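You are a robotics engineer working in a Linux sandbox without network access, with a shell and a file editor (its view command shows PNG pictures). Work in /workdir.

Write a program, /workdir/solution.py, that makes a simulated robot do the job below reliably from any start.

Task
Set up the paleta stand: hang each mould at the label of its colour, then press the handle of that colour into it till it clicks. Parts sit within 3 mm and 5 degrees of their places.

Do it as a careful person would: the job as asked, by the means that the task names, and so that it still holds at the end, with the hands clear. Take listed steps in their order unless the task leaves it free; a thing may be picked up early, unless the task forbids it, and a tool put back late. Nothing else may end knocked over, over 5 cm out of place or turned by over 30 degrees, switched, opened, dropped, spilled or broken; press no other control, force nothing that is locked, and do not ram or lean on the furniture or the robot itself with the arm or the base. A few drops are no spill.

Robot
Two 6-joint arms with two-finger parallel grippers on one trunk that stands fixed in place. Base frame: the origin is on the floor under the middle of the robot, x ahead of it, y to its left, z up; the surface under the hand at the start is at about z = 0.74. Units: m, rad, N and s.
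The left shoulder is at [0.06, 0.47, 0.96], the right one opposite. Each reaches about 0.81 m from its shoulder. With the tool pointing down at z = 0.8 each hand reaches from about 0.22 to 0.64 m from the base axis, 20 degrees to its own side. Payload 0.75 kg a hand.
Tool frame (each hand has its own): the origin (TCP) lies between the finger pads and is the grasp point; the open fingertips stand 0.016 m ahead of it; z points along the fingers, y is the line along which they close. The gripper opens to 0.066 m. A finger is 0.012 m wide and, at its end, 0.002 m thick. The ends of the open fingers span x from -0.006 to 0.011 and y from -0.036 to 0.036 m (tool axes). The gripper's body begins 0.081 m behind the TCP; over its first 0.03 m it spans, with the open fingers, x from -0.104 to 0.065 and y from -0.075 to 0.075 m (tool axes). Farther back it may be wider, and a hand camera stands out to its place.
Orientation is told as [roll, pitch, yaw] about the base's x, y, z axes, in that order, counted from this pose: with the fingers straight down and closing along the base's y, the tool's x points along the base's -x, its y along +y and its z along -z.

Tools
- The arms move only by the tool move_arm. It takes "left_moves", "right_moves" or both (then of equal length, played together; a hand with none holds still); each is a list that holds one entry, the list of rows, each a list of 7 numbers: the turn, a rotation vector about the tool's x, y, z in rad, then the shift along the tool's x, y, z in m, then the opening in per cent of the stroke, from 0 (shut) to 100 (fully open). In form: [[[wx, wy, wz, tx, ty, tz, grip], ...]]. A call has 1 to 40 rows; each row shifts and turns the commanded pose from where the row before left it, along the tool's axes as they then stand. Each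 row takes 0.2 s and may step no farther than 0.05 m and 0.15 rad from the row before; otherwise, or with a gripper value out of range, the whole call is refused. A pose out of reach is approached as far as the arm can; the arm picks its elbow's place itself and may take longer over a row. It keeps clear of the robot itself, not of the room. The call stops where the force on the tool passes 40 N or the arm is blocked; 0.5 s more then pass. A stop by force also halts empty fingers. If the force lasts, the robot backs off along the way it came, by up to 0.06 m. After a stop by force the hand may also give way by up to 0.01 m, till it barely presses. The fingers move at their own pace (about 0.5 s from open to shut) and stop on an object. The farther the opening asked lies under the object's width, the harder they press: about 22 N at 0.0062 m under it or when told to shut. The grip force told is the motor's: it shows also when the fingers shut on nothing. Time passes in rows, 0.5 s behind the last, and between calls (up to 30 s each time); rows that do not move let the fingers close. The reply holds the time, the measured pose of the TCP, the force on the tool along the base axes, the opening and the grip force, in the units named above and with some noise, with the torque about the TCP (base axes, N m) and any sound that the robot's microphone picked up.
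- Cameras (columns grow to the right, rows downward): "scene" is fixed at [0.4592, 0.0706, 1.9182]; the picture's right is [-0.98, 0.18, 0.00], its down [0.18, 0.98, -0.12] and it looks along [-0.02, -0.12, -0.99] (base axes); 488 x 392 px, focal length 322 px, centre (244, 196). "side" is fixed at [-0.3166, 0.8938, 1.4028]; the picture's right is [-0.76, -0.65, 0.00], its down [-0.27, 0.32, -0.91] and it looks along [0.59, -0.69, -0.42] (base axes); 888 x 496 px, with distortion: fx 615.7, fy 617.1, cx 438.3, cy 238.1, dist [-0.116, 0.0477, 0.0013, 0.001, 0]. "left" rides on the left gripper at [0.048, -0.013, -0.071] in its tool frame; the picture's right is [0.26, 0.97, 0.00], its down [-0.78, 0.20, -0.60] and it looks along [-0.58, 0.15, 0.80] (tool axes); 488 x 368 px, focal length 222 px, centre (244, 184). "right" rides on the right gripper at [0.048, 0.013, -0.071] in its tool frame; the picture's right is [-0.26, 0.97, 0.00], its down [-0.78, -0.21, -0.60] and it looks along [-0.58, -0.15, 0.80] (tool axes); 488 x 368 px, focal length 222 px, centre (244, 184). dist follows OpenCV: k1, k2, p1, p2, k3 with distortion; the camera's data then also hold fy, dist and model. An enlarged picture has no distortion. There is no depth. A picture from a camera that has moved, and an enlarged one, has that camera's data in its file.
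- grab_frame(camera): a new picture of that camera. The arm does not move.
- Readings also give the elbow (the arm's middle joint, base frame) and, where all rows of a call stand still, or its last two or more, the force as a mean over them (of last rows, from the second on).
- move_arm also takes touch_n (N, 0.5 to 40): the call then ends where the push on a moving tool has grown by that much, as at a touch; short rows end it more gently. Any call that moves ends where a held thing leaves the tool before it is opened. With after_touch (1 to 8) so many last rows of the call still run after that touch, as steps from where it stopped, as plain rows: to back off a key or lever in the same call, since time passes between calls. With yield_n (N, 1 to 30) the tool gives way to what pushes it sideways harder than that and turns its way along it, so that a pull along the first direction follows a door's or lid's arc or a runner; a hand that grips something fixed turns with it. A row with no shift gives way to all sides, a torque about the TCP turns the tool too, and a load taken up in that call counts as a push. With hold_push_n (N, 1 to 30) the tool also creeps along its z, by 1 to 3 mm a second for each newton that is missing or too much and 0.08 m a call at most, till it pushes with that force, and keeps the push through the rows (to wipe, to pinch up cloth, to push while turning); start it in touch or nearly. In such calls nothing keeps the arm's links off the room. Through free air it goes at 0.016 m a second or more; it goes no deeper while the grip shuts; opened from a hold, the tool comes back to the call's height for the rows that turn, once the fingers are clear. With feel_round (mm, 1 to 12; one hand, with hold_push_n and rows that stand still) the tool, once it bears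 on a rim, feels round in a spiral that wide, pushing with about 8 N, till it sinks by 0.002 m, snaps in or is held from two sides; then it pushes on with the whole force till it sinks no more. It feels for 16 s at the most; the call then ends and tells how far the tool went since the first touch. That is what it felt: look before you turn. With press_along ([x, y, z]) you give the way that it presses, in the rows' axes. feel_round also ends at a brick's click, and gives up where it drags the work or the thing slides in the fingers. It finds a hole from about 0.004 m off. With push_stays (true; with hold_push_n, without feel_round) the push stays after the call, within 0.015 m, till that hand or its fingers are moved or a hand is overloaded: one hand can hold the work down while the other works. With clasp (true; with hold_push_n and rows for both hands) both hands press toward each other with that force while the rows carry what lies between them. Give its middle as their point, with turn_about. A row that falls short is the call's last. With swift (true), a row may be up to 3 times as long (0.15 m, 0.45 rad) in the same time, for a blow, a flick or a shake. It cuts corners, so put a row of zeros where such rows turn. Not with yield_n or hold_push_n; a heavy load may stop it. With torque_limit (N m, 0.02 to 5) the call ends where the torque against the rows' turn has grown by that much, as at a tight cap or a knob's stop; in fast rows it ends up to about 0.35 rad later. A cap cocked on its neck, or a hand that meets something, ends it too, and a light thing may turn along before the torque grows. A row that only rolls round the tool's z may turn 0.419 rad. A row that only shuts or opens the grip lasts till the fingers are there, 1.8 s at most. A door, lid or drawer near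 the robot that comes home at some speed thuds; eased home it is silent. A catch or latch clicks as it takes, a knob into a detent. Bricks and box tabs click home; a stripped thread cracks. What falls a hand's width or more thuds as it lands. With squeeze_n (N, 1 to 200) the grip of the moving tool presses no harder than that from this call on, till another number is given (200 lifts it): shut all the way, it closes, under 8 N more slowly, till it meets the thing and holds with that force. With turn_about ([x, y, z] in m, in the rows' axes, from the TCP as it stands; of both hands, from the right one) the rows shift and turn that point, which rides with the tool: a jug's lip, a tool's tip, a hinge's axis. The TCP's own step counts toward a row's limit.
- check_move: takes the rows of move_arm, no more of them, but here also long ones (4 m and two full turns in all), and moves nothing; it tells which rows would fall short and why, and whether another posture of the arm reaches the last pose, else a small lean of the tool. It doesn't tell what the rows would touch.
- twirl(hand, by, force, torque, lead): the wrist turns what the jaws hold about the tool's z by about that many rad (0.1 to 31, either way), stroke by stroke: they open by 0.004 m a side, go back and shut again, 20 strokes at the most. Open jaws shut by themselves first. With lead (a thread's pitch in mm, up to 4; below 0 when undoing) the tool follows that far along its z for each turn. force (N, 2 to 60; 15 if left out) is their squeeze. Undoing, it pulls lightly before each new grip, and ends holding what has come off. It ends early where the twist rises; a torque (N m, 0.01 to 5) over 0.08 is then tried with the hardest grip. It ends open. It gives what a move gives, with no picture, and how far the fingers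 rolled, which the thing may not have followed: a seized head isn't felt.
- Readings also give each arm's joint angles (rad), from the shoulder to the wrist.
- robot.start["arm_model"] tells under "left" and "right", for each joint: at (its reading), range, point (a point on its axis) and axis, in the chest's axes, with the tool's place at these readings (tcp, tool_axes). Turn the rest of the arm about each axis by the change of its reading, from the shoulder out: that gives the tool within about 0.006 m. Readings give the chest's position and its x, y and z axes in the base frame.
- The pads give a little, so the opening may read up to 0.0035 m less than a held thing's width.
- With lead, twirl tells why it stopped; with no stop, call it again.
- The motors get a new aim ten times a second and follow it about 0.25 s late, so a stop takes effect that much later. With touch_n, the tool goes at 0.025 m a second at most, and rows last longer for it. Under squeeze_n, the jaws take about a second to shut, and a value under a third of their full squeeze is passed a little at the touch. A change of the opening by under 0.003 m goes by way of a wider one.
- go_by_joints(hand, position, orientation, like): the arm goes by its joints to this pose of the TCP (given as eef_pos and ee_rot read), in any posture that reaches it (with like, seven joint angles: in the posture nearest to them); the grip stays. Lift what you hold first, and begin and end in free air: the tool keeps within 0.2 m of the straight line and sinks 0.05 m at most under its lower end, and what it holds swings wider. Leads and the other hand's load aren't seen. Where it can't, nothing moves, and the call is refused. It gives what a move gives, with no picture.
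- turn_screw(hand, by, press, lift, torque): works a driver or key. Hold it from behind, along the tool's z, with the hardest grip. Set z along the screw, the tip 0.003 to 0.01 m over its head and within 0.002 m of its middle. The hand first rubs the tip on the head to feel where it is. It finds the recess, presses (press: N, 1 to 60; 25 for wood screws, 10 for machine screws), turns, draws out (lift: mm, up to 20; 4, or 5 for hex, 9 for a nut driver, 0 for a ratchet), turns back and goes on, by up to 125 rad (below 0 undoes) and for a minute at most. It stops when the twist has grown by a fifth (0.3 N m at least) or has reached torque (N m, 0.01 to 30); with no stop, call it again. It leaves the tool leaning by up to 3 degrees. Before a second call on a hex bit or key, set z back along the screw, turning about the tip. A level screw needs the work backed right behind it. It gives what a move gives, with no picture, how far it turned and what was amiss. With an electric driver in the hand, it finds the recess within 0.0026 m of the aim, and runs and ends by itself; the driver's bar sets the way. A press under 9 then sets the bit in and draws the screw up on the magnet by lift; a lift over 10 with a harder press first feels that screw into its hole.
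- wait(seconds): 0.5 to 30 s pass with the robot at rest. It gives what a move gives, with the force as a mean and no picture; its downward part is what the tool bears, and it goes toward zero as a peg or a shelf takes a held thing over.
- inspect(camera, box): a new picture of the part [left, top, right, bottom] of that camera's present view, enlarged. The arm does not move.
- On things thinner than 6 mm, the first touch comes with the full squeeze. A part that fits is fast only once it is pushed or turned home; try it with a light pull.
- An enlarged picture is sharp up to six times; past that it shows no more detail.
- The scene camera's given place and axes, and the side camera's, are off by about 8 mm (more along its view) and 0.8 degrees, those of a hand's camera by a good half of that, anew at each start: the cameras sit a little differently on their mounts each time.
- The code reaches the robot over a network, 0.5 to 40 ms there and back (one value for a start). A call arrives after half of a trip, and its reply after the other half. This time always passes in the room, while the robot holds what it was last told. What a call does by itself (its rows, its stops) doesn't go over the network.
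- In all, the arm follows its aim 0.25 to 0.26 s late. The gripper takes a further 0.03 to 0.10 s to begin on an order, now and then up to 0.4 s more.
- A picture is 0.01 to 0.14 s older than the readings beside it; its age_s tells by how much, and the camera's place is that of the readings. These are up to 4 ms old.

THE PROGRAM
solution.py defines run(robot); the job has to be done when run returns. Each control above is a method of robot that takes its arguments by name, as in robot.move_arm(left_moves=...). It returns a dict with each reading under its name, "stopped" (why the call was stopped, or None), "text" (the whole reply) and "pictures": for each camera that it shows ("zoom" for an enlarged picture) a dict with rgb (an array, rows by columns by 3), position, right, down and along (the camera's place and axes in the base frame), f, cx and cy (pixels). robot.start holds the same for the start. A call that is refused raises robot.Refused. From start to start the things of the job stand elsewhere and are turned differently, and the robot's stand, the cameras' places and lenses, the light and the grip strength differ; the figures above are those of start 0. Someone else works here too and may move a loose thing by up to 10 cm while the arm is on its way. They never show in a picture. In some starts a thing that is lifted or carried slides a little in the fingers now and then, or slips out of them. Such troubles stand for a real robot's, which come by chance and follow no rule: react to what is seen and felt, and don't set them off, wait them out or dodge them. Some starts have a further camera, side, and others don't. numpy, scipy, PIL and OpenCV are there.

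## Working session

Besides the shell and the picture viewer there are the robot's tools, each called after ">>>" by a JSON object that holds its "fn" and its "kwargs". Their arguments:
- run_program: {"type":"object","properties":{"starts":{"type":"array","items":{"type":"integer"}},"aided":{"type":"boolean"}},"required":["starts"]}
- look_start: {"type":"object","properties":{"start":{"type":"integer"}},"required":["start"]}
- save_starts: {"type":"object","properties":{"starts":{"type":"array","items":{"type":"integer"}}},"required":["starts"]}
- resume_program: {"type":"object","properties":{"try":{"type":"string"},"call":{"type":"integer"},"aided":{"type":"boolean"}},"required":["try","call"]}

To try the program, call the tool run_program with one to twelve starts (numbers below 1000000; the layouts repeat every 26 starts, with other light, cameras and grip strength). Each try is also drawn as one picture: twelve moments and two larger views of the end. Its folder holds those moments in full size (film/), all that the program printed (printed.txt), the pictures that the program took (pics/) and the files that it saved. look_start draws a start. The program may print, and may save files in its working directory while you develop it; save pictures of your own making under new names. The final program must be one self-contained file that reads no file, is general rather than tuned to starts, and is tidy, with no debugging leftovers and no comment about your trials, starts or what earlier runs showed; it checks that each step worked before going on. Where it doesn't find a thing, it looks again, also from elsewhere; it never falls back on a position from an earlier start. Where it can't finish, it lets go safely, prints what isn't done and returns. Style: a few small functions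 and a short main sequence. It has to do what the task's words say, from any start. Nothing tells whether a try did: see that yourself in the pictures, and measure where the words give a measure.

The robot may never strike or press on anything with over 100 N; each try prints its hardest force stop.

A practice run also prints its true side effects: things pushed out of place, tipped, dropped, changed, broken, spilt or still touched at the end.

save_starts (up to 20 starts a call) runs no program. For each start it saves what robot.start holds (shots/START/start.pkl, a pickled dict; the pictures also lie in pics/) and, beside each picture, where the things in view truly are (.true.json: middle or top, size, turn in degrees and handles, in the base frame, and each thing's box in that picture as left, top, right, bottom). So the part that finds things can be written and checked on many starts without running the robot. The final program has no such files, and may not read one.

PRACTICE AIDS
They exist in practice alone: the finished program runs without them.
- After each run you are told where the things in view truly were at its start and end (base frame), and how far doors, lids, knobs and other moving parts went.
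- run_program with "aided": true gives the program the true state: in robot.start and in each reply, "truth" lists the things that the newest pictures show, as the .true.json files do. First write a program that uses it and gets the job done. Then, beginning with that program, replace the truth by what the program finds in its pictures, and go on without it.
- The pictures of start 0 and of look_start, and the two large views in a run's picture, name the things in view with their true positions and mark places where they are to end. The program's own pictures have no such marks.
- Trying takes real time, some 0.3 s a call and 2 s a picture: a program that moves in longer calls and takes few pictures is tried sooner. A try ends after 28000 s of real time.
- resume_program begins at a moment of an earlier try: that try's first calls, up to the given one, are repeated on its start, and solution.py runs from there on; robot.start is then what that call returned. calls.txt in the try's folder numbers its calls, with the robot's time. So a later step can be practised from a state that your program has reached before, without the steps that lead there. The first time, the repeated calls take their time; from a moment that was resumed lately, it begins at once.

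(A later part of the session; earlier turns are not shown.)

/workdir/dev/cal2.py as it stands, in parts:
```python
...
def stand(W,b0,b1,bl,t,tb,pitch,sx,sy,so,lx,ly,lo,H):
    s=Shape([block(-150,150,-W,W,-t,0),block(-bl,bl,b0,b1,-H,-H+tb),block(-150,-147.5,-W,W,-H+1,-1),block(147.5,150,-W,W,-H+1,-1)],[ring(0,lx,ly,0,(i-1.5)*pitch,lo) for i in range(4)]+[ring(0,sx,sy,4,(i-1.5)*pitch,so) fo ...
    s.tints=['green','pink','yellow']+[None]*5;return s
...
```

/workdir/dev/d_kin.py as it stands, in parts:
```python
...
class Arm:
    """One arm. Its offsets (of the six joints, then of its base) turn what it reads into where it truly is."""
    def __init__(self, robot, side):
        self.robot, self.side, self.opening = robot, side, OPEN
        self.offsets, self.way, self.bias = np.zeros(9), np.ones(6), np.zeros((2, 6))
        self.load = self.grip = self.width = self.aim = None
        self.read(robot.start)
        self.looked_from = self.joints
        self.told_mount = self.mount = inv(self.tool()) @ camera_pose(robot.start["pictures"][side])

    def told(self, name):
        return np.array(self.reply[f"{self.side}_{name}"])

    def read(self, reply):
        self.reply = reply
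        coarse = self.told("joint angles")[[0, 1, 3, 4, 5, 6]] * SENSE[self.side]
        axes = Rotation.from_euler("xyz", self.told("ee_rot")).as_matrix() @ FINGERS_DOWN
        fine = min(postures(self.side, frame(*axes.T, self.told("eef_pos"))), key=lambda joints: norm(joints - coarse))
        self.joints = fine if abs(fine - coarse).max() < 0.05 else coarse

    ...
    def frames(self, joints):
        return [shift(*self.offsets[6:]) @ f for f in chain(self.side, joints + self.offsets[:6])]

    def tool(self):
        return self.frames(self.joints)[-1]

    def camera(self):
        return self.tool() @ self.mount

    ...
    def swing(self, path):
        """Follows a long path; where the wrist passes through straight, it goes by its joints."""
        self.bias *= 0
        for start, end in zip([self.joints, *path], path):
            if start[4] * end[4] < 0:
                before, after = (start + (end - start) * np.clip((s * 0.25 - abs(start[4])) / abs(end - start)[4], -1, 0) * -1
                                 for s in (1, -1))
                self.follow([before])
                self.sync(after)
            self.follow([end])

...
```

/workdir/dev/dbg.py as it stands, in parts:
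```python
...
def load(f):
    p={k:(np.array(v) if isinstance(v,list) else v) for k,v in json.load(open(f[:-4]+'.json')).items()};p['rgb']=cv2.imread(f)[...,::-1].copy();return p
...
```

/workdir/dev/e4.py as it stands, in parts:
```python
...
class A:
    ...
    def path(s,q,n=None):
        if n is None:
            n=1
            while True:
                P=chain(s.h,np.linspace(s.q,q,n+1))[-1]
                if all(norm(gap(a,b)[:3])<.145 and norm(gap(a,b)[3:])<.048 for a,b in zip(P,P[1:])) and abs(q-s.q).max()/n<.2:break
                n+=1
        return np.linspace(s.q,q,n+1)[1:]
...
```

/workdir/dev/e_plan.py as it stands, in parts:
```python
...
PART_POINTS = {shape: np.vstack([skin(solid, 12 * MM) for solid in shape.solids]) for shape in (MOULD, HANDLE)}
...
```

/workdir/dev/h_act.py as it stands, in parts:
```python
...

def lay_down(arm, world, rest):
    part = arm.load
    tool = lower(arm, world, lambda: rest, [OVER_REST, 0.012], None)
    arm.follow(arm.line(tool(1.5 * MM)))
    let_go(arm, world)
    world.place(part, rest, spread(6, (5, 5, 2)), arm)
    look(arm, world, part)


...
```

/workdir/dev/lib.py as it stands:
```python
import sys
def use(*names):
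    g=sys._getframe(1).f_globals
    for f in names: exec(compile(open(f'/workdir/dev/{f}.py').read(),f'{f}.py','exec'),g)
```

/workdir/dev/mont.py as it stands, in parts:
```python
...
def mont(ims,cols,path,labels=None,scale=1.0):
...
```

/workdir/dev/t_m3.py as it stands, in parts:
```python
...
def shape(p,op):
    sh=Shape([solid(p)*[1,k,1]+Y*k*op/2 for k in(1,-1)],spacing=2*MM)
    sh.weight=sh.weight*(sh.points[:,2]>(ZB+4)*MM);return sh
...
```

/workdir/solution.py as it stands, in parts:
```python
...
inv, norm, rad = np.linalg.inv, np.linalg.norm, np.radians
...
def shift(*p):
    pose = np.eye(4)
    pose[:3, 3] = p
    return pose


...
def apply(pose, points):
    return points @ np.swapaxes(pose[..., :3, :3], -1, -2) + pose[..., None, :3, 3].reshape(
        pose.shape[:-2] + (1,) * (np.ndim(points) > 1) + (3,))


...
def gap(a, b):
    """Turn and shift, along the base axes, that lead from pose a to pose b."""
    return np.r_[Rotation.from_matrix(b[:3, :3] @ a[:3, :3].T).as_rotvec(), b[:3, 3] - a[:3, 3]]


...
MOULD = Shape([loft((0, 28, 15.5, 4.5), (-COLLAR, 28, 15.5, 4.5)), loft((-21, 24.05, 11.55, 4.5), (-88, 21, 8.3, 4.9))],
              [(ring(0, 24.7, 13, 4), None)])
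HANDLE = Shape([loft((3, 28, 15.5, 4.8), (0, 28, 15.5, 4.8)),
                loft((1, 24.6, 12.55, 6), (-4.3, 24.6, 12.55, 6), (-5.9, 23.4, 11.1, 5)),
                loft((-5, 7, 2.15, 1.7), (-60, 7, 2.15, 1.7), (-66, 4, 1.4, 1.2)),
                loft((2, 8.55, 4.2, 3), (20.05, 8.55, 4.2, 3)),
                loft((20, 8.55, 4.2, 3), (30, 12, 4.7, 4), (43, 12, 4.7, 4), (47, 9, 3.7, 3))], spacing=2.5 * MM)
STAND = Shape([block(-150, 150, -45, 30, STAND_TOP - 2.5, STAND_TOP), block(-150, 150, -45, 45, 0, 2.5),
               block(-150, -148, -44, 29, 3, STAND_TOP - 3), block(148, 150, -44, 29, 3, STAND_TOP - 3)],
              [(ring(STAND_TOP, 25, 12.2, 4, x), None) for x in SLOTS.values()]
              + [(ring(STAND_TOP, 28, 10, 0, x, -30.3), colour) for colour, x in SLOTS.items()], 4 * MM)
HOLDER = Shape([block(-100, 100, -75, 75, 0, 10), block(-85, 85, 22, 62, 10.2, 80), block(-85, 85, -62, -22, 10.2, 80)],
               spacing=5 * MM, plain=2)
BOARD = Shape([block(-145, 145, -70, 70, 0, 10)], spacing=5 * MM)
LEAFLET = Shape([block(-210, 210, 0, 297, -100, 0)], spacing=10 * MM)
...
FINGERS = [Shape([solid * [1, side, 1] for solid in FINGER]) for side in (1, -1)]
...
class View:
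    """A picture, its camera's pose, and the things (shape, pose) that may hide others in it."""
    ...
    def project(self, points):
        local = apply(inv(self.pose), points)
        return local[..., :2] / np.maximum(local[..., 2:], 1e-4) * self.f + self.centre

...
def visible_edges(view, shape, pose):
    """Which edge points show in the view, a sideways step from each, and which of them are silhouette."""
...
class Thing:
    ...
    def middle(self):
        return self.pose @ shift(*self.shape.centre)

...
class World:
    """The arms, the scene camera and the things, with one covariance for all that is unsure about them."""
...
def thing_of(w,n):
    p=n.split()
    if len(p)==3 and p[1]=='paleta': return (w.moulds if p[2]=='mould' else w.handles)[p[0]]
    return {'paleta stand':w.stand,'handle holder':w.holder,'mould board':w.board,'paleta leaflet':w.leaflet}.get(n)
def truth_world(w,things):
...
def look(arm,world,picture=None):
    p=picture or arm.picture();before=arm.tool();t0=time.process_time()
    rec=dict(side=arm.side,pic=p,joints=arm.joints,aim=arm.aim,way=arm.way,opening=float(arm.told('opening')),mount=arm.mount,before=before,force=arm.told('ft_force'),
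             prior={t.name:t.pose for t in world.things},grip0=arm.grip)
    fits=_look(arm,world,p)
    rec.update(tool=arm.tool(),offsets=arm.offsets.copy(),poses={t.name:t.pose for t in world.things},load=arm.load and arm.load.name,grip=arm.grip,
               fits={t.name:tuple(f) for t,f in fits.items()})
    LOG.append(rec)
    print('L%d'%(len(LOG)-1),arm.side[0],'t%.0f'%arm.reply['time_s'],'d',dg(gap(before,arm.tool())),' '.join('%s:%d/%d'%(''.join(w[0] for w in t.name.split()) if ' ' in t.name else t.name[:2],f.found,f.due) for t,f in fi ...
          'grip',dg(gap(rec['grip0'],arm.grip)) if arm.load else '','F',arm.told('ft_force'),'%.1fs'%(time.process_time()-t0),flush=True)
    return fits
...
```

```bash
cd /workdir/dev; python3 - <<'E'
d=open('d_kin.py').read()
a=d.index('                before, after = (start');b=d.index('                self.follow([before])')
d=d[:a]+'''                shares = np.clip((abs(start[4]) + np.array([-0.25, 0.25])) / abs(end - start)[4], 0, 1)
                before, after = start + (end - start) * shares[:, None]
'''+d[b:]
open('d_kin.py','w').write(d)
E
cat > z_log.py <<'E'


import pickle,time,traceback,sys,builtins
np.set_printoptions(precision=1,suppress=True,linewidth=200)
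def dg(v): return np.r_[np.degrees(v[:3]),v[3:]*1000].round(1)
LOG=[];TXT=[];STATE={}
def say(*a): TXT.append(' '.join(map(str,a)))
def print(*a,**k): say('!!',*a);builtins.print('L%d'%len(LOG),*[str(x)[:110] for x in a],**k)
def ab(t): return ''.join(w[0] for w in t.name.split()) if ' ' in t.name else t.name[:2]
FITS=[]
_compare=World.compare
def compare(self,eye,view,thing,starts=60):
    f=_compare(self,eye,view,thing,starts)
    if not STATE.get('det') and f.due>20: FITS.append('%s:%d/%d'%(ab(thing),f.found,f.due))
    return f
World.compare=compare
_detect=detect
def detect(world,eye,view,thing):
    STATE['det']=1
    try: r=_detect(world,eye,view,thing)
    finally: STATE['det']=0
    FITS.append('[%s %s]'%(ab(thing),'%d/%d m%d'%(r[1].found,r[1].due,r[0]) if r[1] else '-'));return r
_check=check_load
def check_load(arm,world,view):
    g=arm.grip;f=_check(arm,world,view);FITS.append('load:%d/%d d%s'%(f.found,f.due,dg(gap(g,inv(arm.tool())@f.pose))));return f
def rel(world,arm,truth):
    T={t['name']:t for t in truth};out=''
    p=arm.load or world.task
    if p.shape not in PART_POINTS or world.stand.pose is None: return ''
    t=T.get(p.name.replace(' ',' paleta '));s=T.get('paleta stand')
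    P=arm.tool()@arm.grip if arm.load else p.pose
    if t is None or P is None: return ''
    c=apply(P,p.shape.centre);e=(c-t['centre'])*1000
    out='E%s tilt %.0f/%.0f'%(e.round(0),np.degrees(np.arccos(np.clip(P[2,2],-1,1))),t['tilt'])
    if s is not None and arm.load: out+=' rel%s'%(e-(world.stand.middle()[:3,3]-s['centre'])*1000).round(0)
    return out
def snapshot(world,pic,pose,arm=None):
    LOG.append(dict(pic={**pic,'rgb':cv2.imencode('.jpg',pic['rgb'],[1,97,cv2.IMWRITE_JPEG_SAMPLING_FACTOR,cv2.IMWRITE_JPEG_SAMPLING_FACTOR_444])[1]},cam=pose,poses={t.name:t.pose for t in world.things},doubt=world.doubt.astype('f4'),table=(world.front,world.right),
      side=arm and arm.side,tool=arm and arm.tool(),load=arm and arm.load and arm.load.name,grip=arm and arm.grip,opening=arm and float(arm.told('opening')),joints=arm and arm.joints,offsets=arm and arm.offsets.copy(),mount=arm and arm.mount))
_look=look
def look(arm,world,target=None,picture=None):
    reply={} if picture else arm.robot.grab_frame(camera=arm.side);p=picture or reply['pictures'][arm.side];before=arm.tool();t0=time.process_time();FITS.clear()
    try: return _look(arm,world,target,p)
    finally:
        snapshot(world,p,arm.camera(),arm)
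        say('L%d'%(len(LOG)-1),arm.side[0],'t%.0f'%arm.reply['time_s'],'d',dg(gap(before,arm.tool())),*FITS,rel(world,arm,reply.get('truth',[])),'%.1fs'%(time.process_time()-t0));FITS.clear()
_overview=overview
def overview(robot): STATE['ov']=_overview(robot);return STATE['ov']
_survey=survey
def survey(world):
    FITS.clear();_survey(world);snapshot(world,STATE['ov'],world.eye.pose);say('L%d'%(len(LOG)-1),'SURVEY',*FITS);FITS.clear()
_examine=examine
def examine(world,thing):
    try: _examine(world,thing)
    finally:
        if FITS: say('  examined',ab(thing),*FITS);FITS.clear()
_follow=Arm.follow
def follow(self,path):
    q0=self.joints
    try: _follow(self,path)
    finally:
        e=gap(self.frames(path[-1])[-1],self.tool())
        say('     mv %s %3.0f err'%(self.side[0],1000*norm(gap(self.frames(q0)[-1],self.tool())[3:])),dg(e),'q',np.round(self.joints,2).tolist() if abs(q0-self.joints).max()>.3 else '','F',self.told('ft_force'),'o%.1f'%(self.told('opening')*1000),*[l[:150] for l in self.reply['text'].split('\n') if not l.startswith(('left_','right_','chest','time'))])
Arm.follow=follow
def desc(G,wd): return 'w%d p%d'%(wd*1000,np.degrees(np.arccos(np.clip(-G[2,2],-1,1))))+('^' if G[2,0]>0 else 'v')
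_pick=pick
def pick(world,part,way):
    s='%s %s%.0f %s%s'%(ab(part),way.arm.side[0],way.mark,desc(way.grasp,way.width),'' if way.rest is None else '>');say('## pick',s,part.middle()[:3,3]*1000);STATE.setdefault('steps',[]).append(s.split()[0]+s.split()[1]+s[-1].strip('^v'))
    _pick(world,part,way)
def wrap(name):
    f=globals()[name]
    def g(*a,**k):
        say('##',name);return f(*a,**k)
    globals()[name]=g
for n in ('hang','press','lay_down','let_go','recover','peek'): wrap(n)
_run=run
def run(robot):
    t0=time.time()
    try: _run(robot)
    except Exception: say(traceback.format_exc());builtins.print(traceback.format_exc()[-700:])
    builtins.print(' '.join(STATE.get('steps',[])),'| looks',len(LOG),'cpu %.0f real %.0f'%(time.process_time(),time.time()-t0))
    open('log.txt','w').write('\n'.join(TXT));pickle.dump(LOG,open('log.pkl','wb'))
E
cat > show.py <<'E'
from lib import use
use('a_geom','b_shapes','c_fit','d_kin','dbg')
def shape_of(n): return {'stand':STAND,'holder':HOLDER,'board':BOARD,'leaflet':LEAFLET}.get(n) or (MOULD if 'mould' in n else HANDLE)
def loadlog(run):
    return pickle.load(open(sorted(glob.glob(f'/workdir/runs/*{run}/log.pkl'))[-1],'rb'))
def picture(r): return {**r['pic'],'rgb':cv2.imdecode(r['pic']['rgb'],1)}
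def overlay(r,k=1.3,gam=.8,plain=False):
    v=View(picture(r),r['cam']);items=[(shape_of(n),p) for n,p in r['poses'].items() if p is not None];k=k*488/v.size[0]
    if r['load']: items.append((shape_of(r['load']),r['tool']@r['grip']))
    fing=[(s,r['tool']@shift(0,k_*r['opening']/2,0)) for s,k_ in zip(FINGERS,(1,-1))] if r['side'] else []
    im=(np.clip(v.rgb,0,1)**gam*255).astype('u1');im=cv2.resize(im,None,fx=k,fy=k,interpolation=cv2.INTER_CUBIC)
    for it in [] if plain else items:
        v.hiders=fing+[o for o in items if o is not it]
        idx,side,outer,w=visible_edges(v,*it)
        if not len(idx):continue
        u=(v.project(apply(it[1],it[0].points[idx]))+.5)*k-.5
        for p,o in zip(u,outer): cv2.circle(im,(int(p[0]*16),int(p[1]*16)),12,(255,0,0) if o else (0,80,255),-1,cv2.LINE_AA,4)
    return im[:int(368*k*v.size[0]/488+.5)]
if __name__=='__main__':
    L=loadlog(sys.argv[1]);ids=sys.argv[2:]
    k=2 if len(ids)<=2 else 1.3 if len(ids)<=6 else 1
    mont([overlay(L[int(i.strip('p'))],k,plain='p' in i) for i in ids],2 if len(ids) in(2,4) else min(len(ids),3 if len(ids)<=9 else 4),'/workdir/tmp/a.png',ids)
E
cat > mk.sh <<'E'
#!/bin/bash
# mk.sh [z_log]
cd /workdir/dev; for f in a_geom b_shapes c_fit d_kin e_plan f_world g_survey g_find h_act i_main "$@"; do cat $f.py; done > /workdir/solution.py
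python3 -m pyflakes /workdir/solution.py 2>/dev/null | grep -v redefin; cd /workdir; python3 -c "import solution" && wc -l solution.py; rm -rf __pycache__
E
./mk.sh z_log
```

```text
1574 solution.py
```

>>> {"fn": "run_program", "kwargs": {"starts": [0], "aided": true}}

```text
start 0: the program ran to its end; ended at 1642 s after 1688 calls; force stops 0; side effects: none; picture: runs/019_start0/film.png
truly, at the start (base frame, m): paleta stand middle [0.503, -0.073, 0.779], turned -107.0 degrees; green paleta mould middle [0.528, 0.238, 0.765], turned -73.0 degrees; pink paleta mould middle [0.486, 0.376, 0.765], turned -73.0 degrees; yellow paleta mould middle [0.55, 0.169, 0.765], turned -73.0 degrees; white paleta mould middle [0.507, 0.307, 0.765], turned -73.0 degrees; green paleta handle middle [0.367, -0.535, 0.758], turned 112.0 degrees; pink paleta handle middle [0.652, -0.406, 0.758], turned -71.0 degrees; yellow paleta handle middle [0.405, -0.293, 0.758], turned -31.0 degrees; white paleta handle middle [0.521, -0.351, 0.816], turned -85.0 degrees; handle holder middle [0.485, -0.4, 0.78], turned -85.0 degrees; mould board middle [0.518, 0.273, 0.748], turned -73.0 degrees
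truly, at the end (base frame, m): paleta stand middle [0.503, -0.073, 0.779], turned -107.0 degrees; green paleta mould middle [0.533, 0.028, 0.796], turned 73.0 degrees; pink paleta mould middle [0.404, 0.102, 0.753], turned 153.0 degrees; yellow paleta mould middle [0.493, -0.106, 0.796], turned 73.0 degrees; white paleta mould middle [0.472, -0.173, 0.796], turned 73.0 degrees; green paleta handle middle [0.367, -0.535, 0.758], turned 112.0 degrees; pink paleta handle middle [0.652, -0.406, 0.758], turned -71.0 degrees; yellow paleta handle middle [0.405, -0.293, 0.758], turned -31.0 degrees; white paleta handle middle [0.521, -0.351, 0.816], turned -85.0 degrees; mould board middle [0.518, 0.273, 0.748], turned -73.0 degrees; paleta leaflet middle [0.784, -0.016, 0.873], turned -85.0 degrees
L24 it found no way there; nothing moved
L25 it found no way there; nothing moved
L26 it found no way there; nothing moved
L641 not done: the pink mould
L641 not done: the green handle
L641 not done: the pink handle
L641 not done: the yellow handle
L641 not done: the white handle
gml-3 pml-5 yml-4 ymr-0 wml-7> wmr-5 pml-3 pml-3 pml-3 pml-3 pml-3 pml-3 pml-3 pml-3 pml-3 pml-3 pml-3 pml-3 pml-3 pml-3 pml-3 pml-3 pml-3 pml-3 pml-3 pml-3 pml-3 pml-3 pml-3 pml-3 pml-3 pml-3 pml-3 pml-3 pml-3 pml-3 pml-3 pml-3 pml-3 pml-3 pml-3 pml-3 pml-3 pml-3 pml-3 pml-3 pml-3 pml-3 pml-3 pml-3 pml-3 pml-3 pml-3 pml-3 pml-3 pml-3 pml-3 | looks 641 cpu 263 real 2985
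```

```bash
cd /workdir/runs/019_start0; grep -n '^##\|^!!' log.txt | head -70 | cut -c1-150; head -60 log.txt | cut -c1-230
```

```text
6:## peek
10:## peek
17:## peek
21:## peek
26:## pick gm l-3 w56 p29^ [525.1 239.3 766.5]
39:## hang
61:## let_go
64:## pick pm l-5 w56 p45^ [483.1 376.8 767.1]
76:## hang
79:!! it found no way there; nothing moved
80:## recover
82:## hang
84:!! it found no way there; nothing moved
85:## recover
87:## hang
89:!! it found no way there; nothing moved
90:## recover
92:## lay_down
104:## let_go
107:## peek
112:## pick ym l-4 w56 p59^ [547.5 170.3 765.3]
124:## lay_down
135:## let_go
138:## peek
142:## pick ym r-0 w56 p59^ [378.4 -49.2 752.7]
154:## hang
170:## let_go
173:## pick wm l-7 w56 p37^> [505.3 308.1 765.6]
186:## lay_down
199:## let_go
202:## peek
207:## pick wm r-5 w56 p37^ [391.2 -37.6 752.3]
220:## hang
236:## let_go
239:## pick pm l-3 w56 p45^ [417.2  72.  752.8]
253:## lay_down
264:## let_go
267:## peek
272:## pick pm l-3 w56 p45^ [391.2 282.8 754.4]
285:## lay_down
295:## let_go
298:## peek
303:## pick pm l-3 w56 p45^ [390.6 150.7 754.6]
314:## lay_down
324:## let_go
327:## peek
332:## pick pm l-3 w56 p45^ [368.3 162.7 754.5]
344:## lay_down
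354:## let_go
357:## peek
362:## pick pm l-3 w56 p45^ [378.6  91.2 754.1]
374:## lay_down
386:## let_go
389:## peek
394:## pick pm l-3 w56 p45^ [355.2 216.2 753.8]
405:## lay_down
416:## let_go
419:## peek
424:## pick pm l-3 w56 p45^ [389.  229.9 754.7]
435:## lay_down
446:## let_go
449:## peek
454:## pick pm l-3 w56 p45^ [421.   59.  754.3]
465:## lay_down
476:## let_go
479:## peek
484:## pick pm l-3 w56 p45^ [376.  239.9 754.3]
499:## lay_down
509:## let_go
512:## peek
     mv l 414 err [ 0.6 -0.4 -0.2 -2.4 -0.9 -0.5] q [0.71, -1.02, 2.06, 0.0, 2.0, 0.01] F [3.2 0.4 4.9] o65.9 left joints allow a turn about the tool's z of: [2.967, -2.967]
     mv r 340 err [-0.3 -0.3  0.5 -1.7 -0.4 -0.5] q [-0.74, -1.01, 2.05, 0.01, 2.0, -0.05] F [ 1.9 -1.9  3.8] o65.9 right joints allow a turn about the tool's z of: [3.142, -2.967]
L0 SURVEY [le 125/127 m124] [st 442/508 m390] [ho 242/263 m225] [bo 333/340 m328] [gm 89/91 m86] [pm 92/95 m85] [ym 93/93 m89] [wm 74/91 m56] [gh 117/121 m111] [ph 122/129 m115] [yh 88/107 m70] [wh 66/66 m64]
L1 l t0 d [ 1.4 -0.5 -1.9  1.6  0.1  1. ] st:146/165 gm:127/128 ym:108/111  0.1s
L2 r t0 d [ 1.7 -1.2 -2.4 -4.   7.8  3.6] st:208/215 ho:135/149 yh:84/121 wh:77/78  0.2s
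## peek
     mv l 484 err [ 0.1 -0.   0.2 -1.7 -1.3  1.5] q [-0.18, 0.64, 1.25, -0.08, 1.59, -0.03] F [-10.4   2.4   0.1] o65.9 left joints allow a turn about the tool's z of: [2.967, -2.967]
L3 l t42 d [ 0.1  0.4 -0.1 -0.9  2.4 -0.1] bo:198/198 pm:88/89 wm:72/72 E[-3.  0.  1.] tilt 91/90 0.1s
  examined pm pm:88/89
## peek
     mv l  51 err [-0.1 -0.  -0.3 -1.9 -1.8  2.7] q  F [11.2 -1.7 -0.2] o65.9 left joints allow a turn about the tool's z of: [3.142, -2.967]
     mv l 451 err [ 0.4 -0.2  0.   0.6 -1.3  0.3] q [0.65, -1.0, 2.05, 0.01, 2.0, -0.05] F [1.9 1.9 4.2] o65.9 left joints allow a turn about the tool's z of: [2.967, -2.967]
     mv r 268 err [-0.   0.2 -0.6 -2.1 -2.4  1.7] q [-0.27, -0.19, 1.99, 0.04, 1.37, 0.07] F [-6.1  2.  -1.4] o65.9 right joints allow a turn about the tool's z of: [2.967, -3.142]
     mv r 133 err [ 0.1 -0.2  0.1  1.4  2.   3.8] q [-0.24, 0.23, 1.98, 0.04, 1.23, 0.07] F [-3.7  0.4  1.5] o65.9 right joints allow a turn about the tool's z of: [2.967, -3.142]
L4 r t50 d [-0.3  0.2  0.4 -3.5 -7.5 -1.7] ho:60/68 gh:121/127 E[-2. -0.  2.] tilt 105/105 0.1s
  examined gh gh:123/126
## peek
     mv r 288 err [-0.  -0.1  0.1 -0.9  0.3  0.8] q [-0.05, 0.69, 1.24, 0.48, 1.03, 1.31] F [-11.1   0.4   1.9] o65.9 right joints allow a turn about the tool's z of: [1.745, -4.363]
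L5 r t52 d [-0.   0.5 -0.5  0.3 -1.9 -2.2] ho:73/86 ph:123/125 E[-3.  0. -1.] tilt 106/105 0.1s
  examined ph ph:122/124
## peek
     mv r  80 err [ 0.2 -0.3 -0.1  1.6  0.4  3.4] q  F [11.8 -0.7 -1.4] o65.9 right joints allow a turn about the tool's z of: [1.745, -4.363]
     mv r 237 err [ 0.2 -0.3 -0.1  2.4  1.6  2.6] q [0.19, 0.23, 1.95, 0.56, 1.03, 0.97] F [ 8.   0.4 -1.6] o65.9 right joints allow a turn about the tool's z of: [2.094, -4.014]
L6 r t55 d [ 0.  -0.3  0.2 -0.1  0.7  1.1] st:56/62 ho:141/156 gh:52/67 yh:54/108 wh:16/27 E[ 1.  1. 12.] tilt 107/105 0.1s
  examined yh yh:54/108 [yh 119/128 m109]
## pick gm l-3 w56 p29^ [525.1 239.3 766.5]
     mv r  72 err [ 0.1 -0.3  0.3  0.6  1.5  1.2] q  F [ 7.6  1.5 -0.9] o65.9 right joints allow a turn about the tool's z of: [1.92, -4.014]
     mv r 375 err [-0.2 -0.3  0.4  0.3  1.7 -2. ] q [-0.68, -1.01, 2.06, -0.0, 1.99, 0.02] F [ 2.8 -1.1  4.8] o65.9 right joints allow a turn about the tool's z of: [2.967, -2.967]
     mv l 491 err [ 0.2 -0.1  0.2 -0.1  2.6  0.9] q [-1.05, 0.38, 2.02, 1.27, 1.04, -2.23] F [-3.   3.7  2.1] o65.9 left joints allow a turn about the tool's z of: [5.236, -0.698]
L7 l t66 d [-0.3  0.9 -1.2 -5.  -1.1 -2.2] bo:38/53 pm:118/119 ym:40/42 wm:108/112 gm:69/71 E[-3.  1.  1.] tilt 89/90 0.1s
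     mv l 107 err [ 0.3 -0.1  0.1  0.4  1.6  0.4] q  F [-3.6  4.7  3.6] o65.9 left joints allow a turn about the tool's z of: [5.585, -0.524]
L8 l t68 d [-0.1  0.2 -0.2 -1.  -0.2  0.1] bo:40/54 pm:36/41 ym:64/80 wm:78/88 gm:81/93 E[-3.  1.  1.] tilt 89/90 0.1s
     mv l  25 err [ 0.1  0.  -0.1  0.1  1.5 -0.6] q  F [-4.2  4.1  4.2] o65.9 left joints allow a turn about the tool's z of: [5.585, -0.349]
L9 l t69 d [ 0.  -0.  -0.  -0.3  0.   0.3] bo:26/40 ym:19/25 wm:39/49 gm:75/84 E[-3.  1.  1.] tilt 90/90 0.1s
     mv l  17 err [ 0.3  0.1  0.1  0.2  0.9 -0. ] q  F [-5.2  3.6  4.4] o65.9 left joints allow a turn about the tool's z of: [5.585, -0.349]
L10 l t70 d [ 0.  -0.   0.   0.   0.1 -0. ] bo:14/29 wm:29/38 gm:81/85 E[-3.  1.  1.] tilt 90/90 0.1s
     mv l  36 err [-0.2  0.1  0.1  0.   0.4  0.6] q  F [ 5.  -5.4 -6.2] o55.1 left joints allow a turn about the tool's z of: [5.411, -0.524]
L11 l t73 d [-0.2 -0.1  0.1 -0.1 -0.1  0.2] bo:47/47 pm:21/21 ym:45/53 wm:76/78 load:96/101 d[-0.1 -1.9 -0.2 -0.2  0.   0.2] E[-3.  1.  1.] tilt 90/90 rel[ 1. -0.  1.] 0.1s
## hang
     mv l  98 err [ 0.  -0.1  0.1 -1.2 -0.1  0.9] q [-0.81, 0.46, 1.82, 1.37, 0.92, -2.12] F [ 0.3  0.3 -5.3] o55.1 left joints allow a turn about the tool's z of: [5.061, -0.873]
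     mv l 212 err [ 0.1  0.1  0.2  0.1  0.4 -0.6] q [-0.86, 0.61, 0.88, 0.28, 1.2, 2.49] F [-9.8 11.  -4.2] o55.1 left joints allow a turn about the tool's z of: [0.524, -5.411]
L12 l t80 d [ 0.1 -0.2  0.1  0.8  0.7 -1.2] bo:92/92 ym:32/32 st:84/84 load:89/101 d[ 0.5 -0.8  0.   0.1  0.1 -0.3] E[-2.  1. -0.] tilt 1/1 rel[ 1. -0. -0.] 0.1s
     mv l 114 err [ 0.1 -0.2  0.1  1.4  1.1  0.2] q  F [ 0.6 -0.9  3.3] o55.1 left joints allow a turn about the tool's z of: [0.524, -5.411]
L13 l t81 d [ 0.1 -0.1 -0.1 -0.6 -0.1  1.3] bo:46/48 ym:24/24 st:142/151 load:86/101 d[ 0.1 -0.9  0.   0.   0.  -0.2] E[-4.  2.  1.] tilt 0/2 rel[-0.  1.  1.] 0.1s
     mv l   4 err [ 0.3  0.1  0.   1.1  0.8 -2.2] q  F [-4.7  4.2  1. ] o55.1 left joints allow a turn about the tool's z of: [0.524, -5.411]
     mv l   1 err [ 0.2 -0.   0.1  0.4  0.2 -2.1] q  F [ 6.8 -6.6 -2.9] o55.1 left joints allow a turn about the tool's z of: [0.524, -5.411]
     mv l   5 err [-0.1  0.2 -0.3 -1.4 -0.7  2. ] q  F [  9.1 -11.3  -1.8] o55.1 left joints allow a turn about the tool's z of: [0.524, -5.411]
     mv l   3 err [-0.7 -0.6 -0.4  0.6 -2.3  3.6] q  F [-2.3  2.3  1.3] o55.1 left joints allow a turn about the tool's z of: [0.524, -5.411]
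L14 l t84 d [ 0.1  0.   0.1  0.2  0.2 -0.1] bo:42/44 ym:24/24 st:150/158 load:88/101 d[ 0.3 -0.6  0.   0.   0.1 -0.1] E[-3.  2.  1.] tilt 1/3 rel[0. 0. 1.] 0.1s
     mv l   7 err [ 0.2  0.2 -0.2 -1.6  0.5 -2.9] q  F [-0.7  1.   2.2] o55.1 left joints allow a turn about the tool's z of: [0.524, -5.411]
     mv l   2 err [ 0.1  0.1 -0.2 -0.4 -0.6 -1.4] q  F [-8.4  9.6 -1. ] o55.1 left joints allow a turn about the tool's z of: [0.524, -5.411]
     mv l   4 err [-0.2 -0.1  0.1 -0.4  0.1  2.2] q  F [ 8.1 -9.4 -2. ] o55.1 left joints allow a turn about the tool's z of: [0.524, -5.411]
     mv l   1 err [-0.1 -0.1  0.1  0.4 -0.3  2. ] q  F [-10.   11.   -1.9] o55.1 left joints allow a turn about the tool's z of: [0.524, -5.411]
L15 l t88 d [ 0.  -0.   0.   0.2 -0.2  0.2] bo:45/46 ym:23/24 st:144/153 load:87/101 d[ 0.  -0.3  0.   0.   0.  -0.1] E[-4.  1.  1.] tilt 0/2 rel[-0.  0.  1.] 0.1s
     mv l   3 err [-0.2 -0.1 -0.   0.1 -0.7 -0.6] q  F [ 2.4 -2.8  2.1] o55.1 left joints allow a turn about the tool's z of: [0.524, -5.411]
L16 l t88 d [-0.  -0.   0.   0.  -0.1 -0.2] bo:44/44 ym:25/25 st:122/126 load:85/101 d[ 0.  -0.2  0.   0.  -0.  -0. ] E[-4.  2.  1.] tilt 0/2 rel[-1.  1.  1.] 0.1s
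     mv l  34 err [-0.   0.   0.3  0.6 -0.4  4. ] q  F [ 2.  -1.2  3.3] o55.1 left joints allow a turn about the tool's z of: [0.698, -5.411]
     mv l   3 err [-0.   0.   0.3  0.7  0.3  0.9] q  F [ 1.4 -2.5  3. ] o55.1 left joints allow a turn about the tool's z of: [0.698, -5.411]
L17 l t90 d [ 0.   0.   0.   0.   0.1 -0.1] bo:29/37 st:111/113 load:87/101 d[-0.   0.  -0.   0.   0.  -0.1] E[-4.  2.  1.] tilt 0/2 rel[-0.  1.  1.] 0.1s
     mv l  34 err [-0.1  0.2 -0.1 -1.   0.4 -1. ] q  F [ 1.5 -2.2  2.7] o55.1 left joints allow a turn about the tool's z of: [0.698, -5.411]
```

```bash
cd /workdir/dev; wc -l *.py; cat mk.sh; cat a_geom.py b_shapes.py
```

```text
   151 a_geom.py
    33 b_shapes.py
   160 c_fit.py
    25 cal1.py
    43 cal2.py
    21 cal3.py
    10 cal4.py
    26 cal5.py
    24 cal6.py
    46 calib.py
    23 col.py
   204 d_kin.py
    18 dbg.py
    26 e1.py
    50 e2.py
    38 e3.py
    35 e4.py
     7 e4b.py
    36 e4c.py
    20 e4d.py
    17 e5.py
    11 e6.py
    35 e7.py
   204 e_plan.py
   138 f_world.py
   146 g_find.py
    31 g_survey.py
   281 h_act.py
   144 i_main.py
    70 k0.py
     4 lib.py
    10 mont.py
    24 pl1.py
    24 pl2.py
    32 rect.py
    20 replay.py
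    22 show.py
    16 t_col.py
    15 t_d2.py
    24 t_det.py
    12 t_ev.py
    13 t_m2.py
    57 t_m3.py
     9 t_m4.py
    17 t_mount.py
    10 t_msk.py
     9 t_mv.py
    18 t_tab.py
    16 truth.py
    82 z_log.py
  2507 total
#!/bin/bash
# mk.sh [z_log]
cd /workdir/dev; for f in a_geom b_shapes c_fit d_kin e_plan f_world g_survey g_find h_act i_main "$@"; do cat $f.py; done > /workdir/solution.py
python3 -m pyflakes /workdir/solution.py 2>/dev/null | grep -v redefin; cd /workdir; python3 -c "import solution" && wc -l solution.py; rm -rf __pycache__
import collections
import contextlib
import functools
import itertools

import cv2
import numpy as np
from scipy.linalg import block_diag
from scipy.spatial import ConvexHull
from scipy.spatial.transform import Rotation

inv, norm, rad = np.linalg.inv, np.linalg.norm, np.radians
MM = 0.001
X, Y, Z = np.eye(3)
TABLE, TABLE_LENGTH = 0.74, 1.2
COLOURS = ("green", "pink", "yellow", "white")


# ---------------------------------------------------------------- poses

def shift(*p):
    pose = np.eye(4)
    pose[:3, 3] = p
    return pose


def turn(vector):
    pose = np.eye(4)
    pose[:3, :3] = cv2.Rodrigues(np.asarray(vector, float))[0]
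    return pose


def frame(x, y, z, origin):
    pose = np.eye(4)
    pose[:3] = np.column_stack([x, y, z, origin])
    return pose


def apply(pose, points):
    return points @ np.swapaxes(pose[..., :3, :3], -1, -2) + pose[..., None, :3, 3].reshape(
        pose.shape[:-2] + (1,) * (np.ndim(points) > 1) + (3,))


def unit(v):
    return v / np.maximum(norm(v, axis=-1, keepdims=True), 1e-12)


def gap(a, b):
    """Turn and shift, along the base axes, that lead from pose a to pose b."""
    return np.r_[Rotation.from_matrix(b[:3, :3] @ a[:3, :3].T).as_rotvec(), b[:3, 3] - a[:3, 3]]


def nudged(pose, step):
    """The pose turned about its own origin and shifted, along the base axes."""
    out = turn(step[:3]) @ pose
    out[:3, 3] = pose[:3, 3] + step[3:]
    return out


def lever(pivot, point):
    """The matrix that turns a turn and shift at pivot into the same motion at point."""
    return np.block([[np.eye(3), np.zeros((3, 3))], [np.cross(np.eye(3), point - pivot).T, np.eye(3)]])


def spread(degrees, millimetres, axes=np.eye(4), point=None):
    """The covariance of turns and shifts of these sizes about and along the axes of a pose, felt at a point."""
    root = np.kron(np.eye(2), axes[:3, :3]) * np.r_[np.ones(3) * rad(degrees), np.ones(3) * MM * millimetres]
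    root = root if point is None else lever(axes[:3, 3], point) @ root
    return root @ root.T


# ---------------------------------------------------------------- shapes

def ring(z, half_x, half_y, radius=0.0, x=0.0, y=0.0):
    """Outline of a level rectangle with round corners; sizes in mm, points in m."""
    points = []
    for k, (sx, sy) in enumerate(((1, 1), (-1, 1), (-1, -1), (1, -1))):
        for a in rad(90 * k + np.arange(0, 91, 30)) if radius else [0]:
            points.append([x + sx * (half_x - radius) + radius * np.cos(a),
                           y + sy * (half_y - radius) + radius * np.sin(a), z])
    return np.array(points) * MM


def loft(*rings):
    return np.vstack([ring(*r) for r in rings])


def block(x0, x1, y0, y1, z0, z1):
    return np.array([[x, y, z] for x in (x0, x1) for y in (y0, y1) for z in (z0, z1)]) * MM


class Shape:
    """Convex solids and level outlines (points, colour), with points spread along all their edges."""

    def __init__(self, solids, outlines=(), spacing=3 * MM):
        self.planes, edges = [], []
        for points in solids:
            hull = ConvexHull(points)
            self.planes.append(np.unique(hull.equations.round(6), axis=0))
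            for face, others in enumerate(hull.neighbors):
                for k, other in enumerate(others):
                    n1, n2 = hull.equations[[face, other], :3]
                    if face < other and n1 @ n2 < 0.99999:
                        edges.append((*points[np.delete(hull.simplices[face], k)], n1, n2, unit(n1 + n2), -1))
        for tag, (points, _) in enumerate(outlines):
            for a, b in zip(points, np.roll(points, -1, axis=0)):
                edges.append((a, b, Z, Z, unit(np.cross(b - a, Z)), tag))
        rows = []
        for a, b, n1, n2, outward, tag in edges:
            count = int(np.ceil(norm(b - a) / spacing))
            rows += [[*(a + (b - a) * (i + 0.5) / count), *unit(b - a), *n1, *n2, *outward,
                      norm(b - a) / count / spacing, tag] for i in range(count)]
        rows = np.array(rows)
        touched = sum((rows[:, :3] @ p[:, :3].T + p[:, 3]).max(1) < 0.1 * MM for p in self.planes)
        rows = rows[touched < 2]
        self.points, self.tangent, self.n1, self.n2, self.outward = np.split(rows[:, :15], 5, axis=1)
        self.weight, self.tag = rows[:, 15], rows[:, 16].astype(int)
        self.solids, self.outlines, self.corners = solids, outlines, np.vstack(solids)
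        self.centre = (self.corners.min(0) + self.corners.max(0)) / 2
        self.radius = norm(self.corners - self.centre, axis=1).max()
        self.boxes = [((p.max(0) + p.min(0)) / 2, (p.max(0) - p.min(0)) / 2) for p in solids]

    def first_hit(self, eye, points, grow=0.0):
        """Where the rays from eye first meet the shape: 1 is at the points, inf is never."""
        first = np.full(len(points), np.inf)
        for planes in self.planes:
            slope = (points - eye) @ planes[:, :3].T
            t = -(planes[:, :3] @ eye + planes[:, 3] - grow) / np.where(slope == 0, 1e-12, slope)
            enter, leave = np.where(slope < 0, t, 0).max(1), np.where(slope >= 0, t, np.inf).min(1)
            first = np.where(enter < leave, np.minimum(first, enter), first)
        return first

    def distance(self, points):
        """Each point's distance from the boxes round the solids, below 0 inside."""
        least = np.inf
        for middle, half in self.boxes:
            beyond = abs(points - middle).T - half[:, None]
            least = np.minimum(least, np.sqrt(np.square(beyond.clip(0)).sum(0)) + beyond.max(0).clip(None, 0))
        return least


def skin(solid, spacing):
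    """Points spread over the faces of a convex solid, about that far apart."""
    shares = np.array([[i, j, 24 - i - j] for i in range(25) for j in range(25 - i)]) / 24
    points = np.vstack([solid, *(shares @ solid[ConvexHull(solid).simplices])])
    kept, away = [], np.full(len(points), np.inf)
    while away.max() > spacing * 0.7:
        corner = away[:len(solid)].max() > spacing * 0.35
        kept.append(points[(away[:len(solid)] if corner else away).argmax()])
        away = np.minimum(away, norm(points - kept[-1], axis=1))
    return np.array(kept)


# ---------------------------------------------------------------- the things of the job, in mm

SLOTS = dict(zip(COLOURS, (-105, -35, 35, 105)))
STAND_TOP, COLLAR = 78, 22
SEATS = {colour: shift(x * MM, 0, (STAND_TOP + COLLAR) * MM) for colour, x in SLOTS.items()}

MOULD = Shape([loft((0, 28, 15.5, 4.5), (-COLLAR, 28, 15.5, 4.5)), loft((-21, 24.05, 11.55, 4.5), (-88, 21, 8.3, 4.9))],
              [(ring(0, 24.7, 13, 4), None)])
HANDLE = Shape([loft((3, 28, 15.5, 4.8), (0, 28, 15.5, 4.8)),
                loft((1, 24.6, 12.55, 6), (-4.3, 24.6, 12.55, 6), (-5.9, 23.4, 11.1, 5)),
                loft((-5, 7, 2.15, 1.7), (-60, 7, 2.15, 1.7), (-66, 4, 1.4, 1.2)),
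                loft((2, 8.55, 4.2, 3), (20.05, 8.55, 4.2, 3)),
                loft((20, 8.55, 4.2, 3), (30, 12, 4.7, 4), (43, 12, 4.7, 4), (47, 9, 3.7, 3))], spacing=2.5 * MM)
STAND = Shape([block(-150, 150, -45, 30, STAND_TOP - 2.5, STAND_TOP), block(-150, 150, -45, 45, 0, 2.5),
               block(-150, -148, -44, 29, 3, STAND_TOP - 3), block(148, 150, -44, 29, 3, STAND_TOP - 3)],
              [(ring(STAND_TOP, 25, 12.2, 4, x), None) for x in SLOTS.values()]
              + [(ring(STAND_TOP, 28, 10, 0, x, -30.3), colour) for colour, x in SLOTS.items()], 4 * MM)
HOLDER = Shape([block(-100, 100, -75, 75, 0, 10), block(-85, 85, 22, 62, 10.2, 80), block(-85, 85, -62, -22, 10.2, 80)],
               [(ring(10, 99.8, 74.8), "teal")], 5 * MM)
BOARD = Shape([block(-145, 145, -70, 70, 0, 10)], [(ring(10, 144.8, 69.8), "teal")], 5 * MM)
LEAFLET = Shape([block(-210, 210, 0, 297, -3, 0)], spacing=10 * MM)
LEAFLET_LEAN = rad(63)

FINGERTIP = np.array([3.3, 0, 16]) * MM
FINGER = [loft((15.9, 4.9, 0.77, 0, 3.35, 0.89), (-30, 17.7, 8.7, 0, -0.3, 13.3)),
          loft((-29, 17.5, 8.5, 0, 0, 13), (-48, 27, 11, 0, 0, 16.5), (-71, 22, 11, 0, 0, 17))]
GRIPPER_BODY = [block(-22, 22, -75, 75, -99, -71), block(-32, 32, -50, 50, -99, -81), block(30, 65, -27, 27, -90, -66),
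                block(-122, -40, -26, 26, -138, -90), block(-43, 25, -25, 25, -135, -83)]
FINGERS = [Shape([solid * [1, side, 1] for solid in FINGER]) for side in (1, -1)]
GRIPPER = Shape(GRIPPER_BODY, spacing=1)
UPPER_ARM, LOWER_ARM = (Shape([block(-45, ahead, -50, 50, -40, far)], spacing=1) for ahead, far in ((100, 340), (45, 380)))
```

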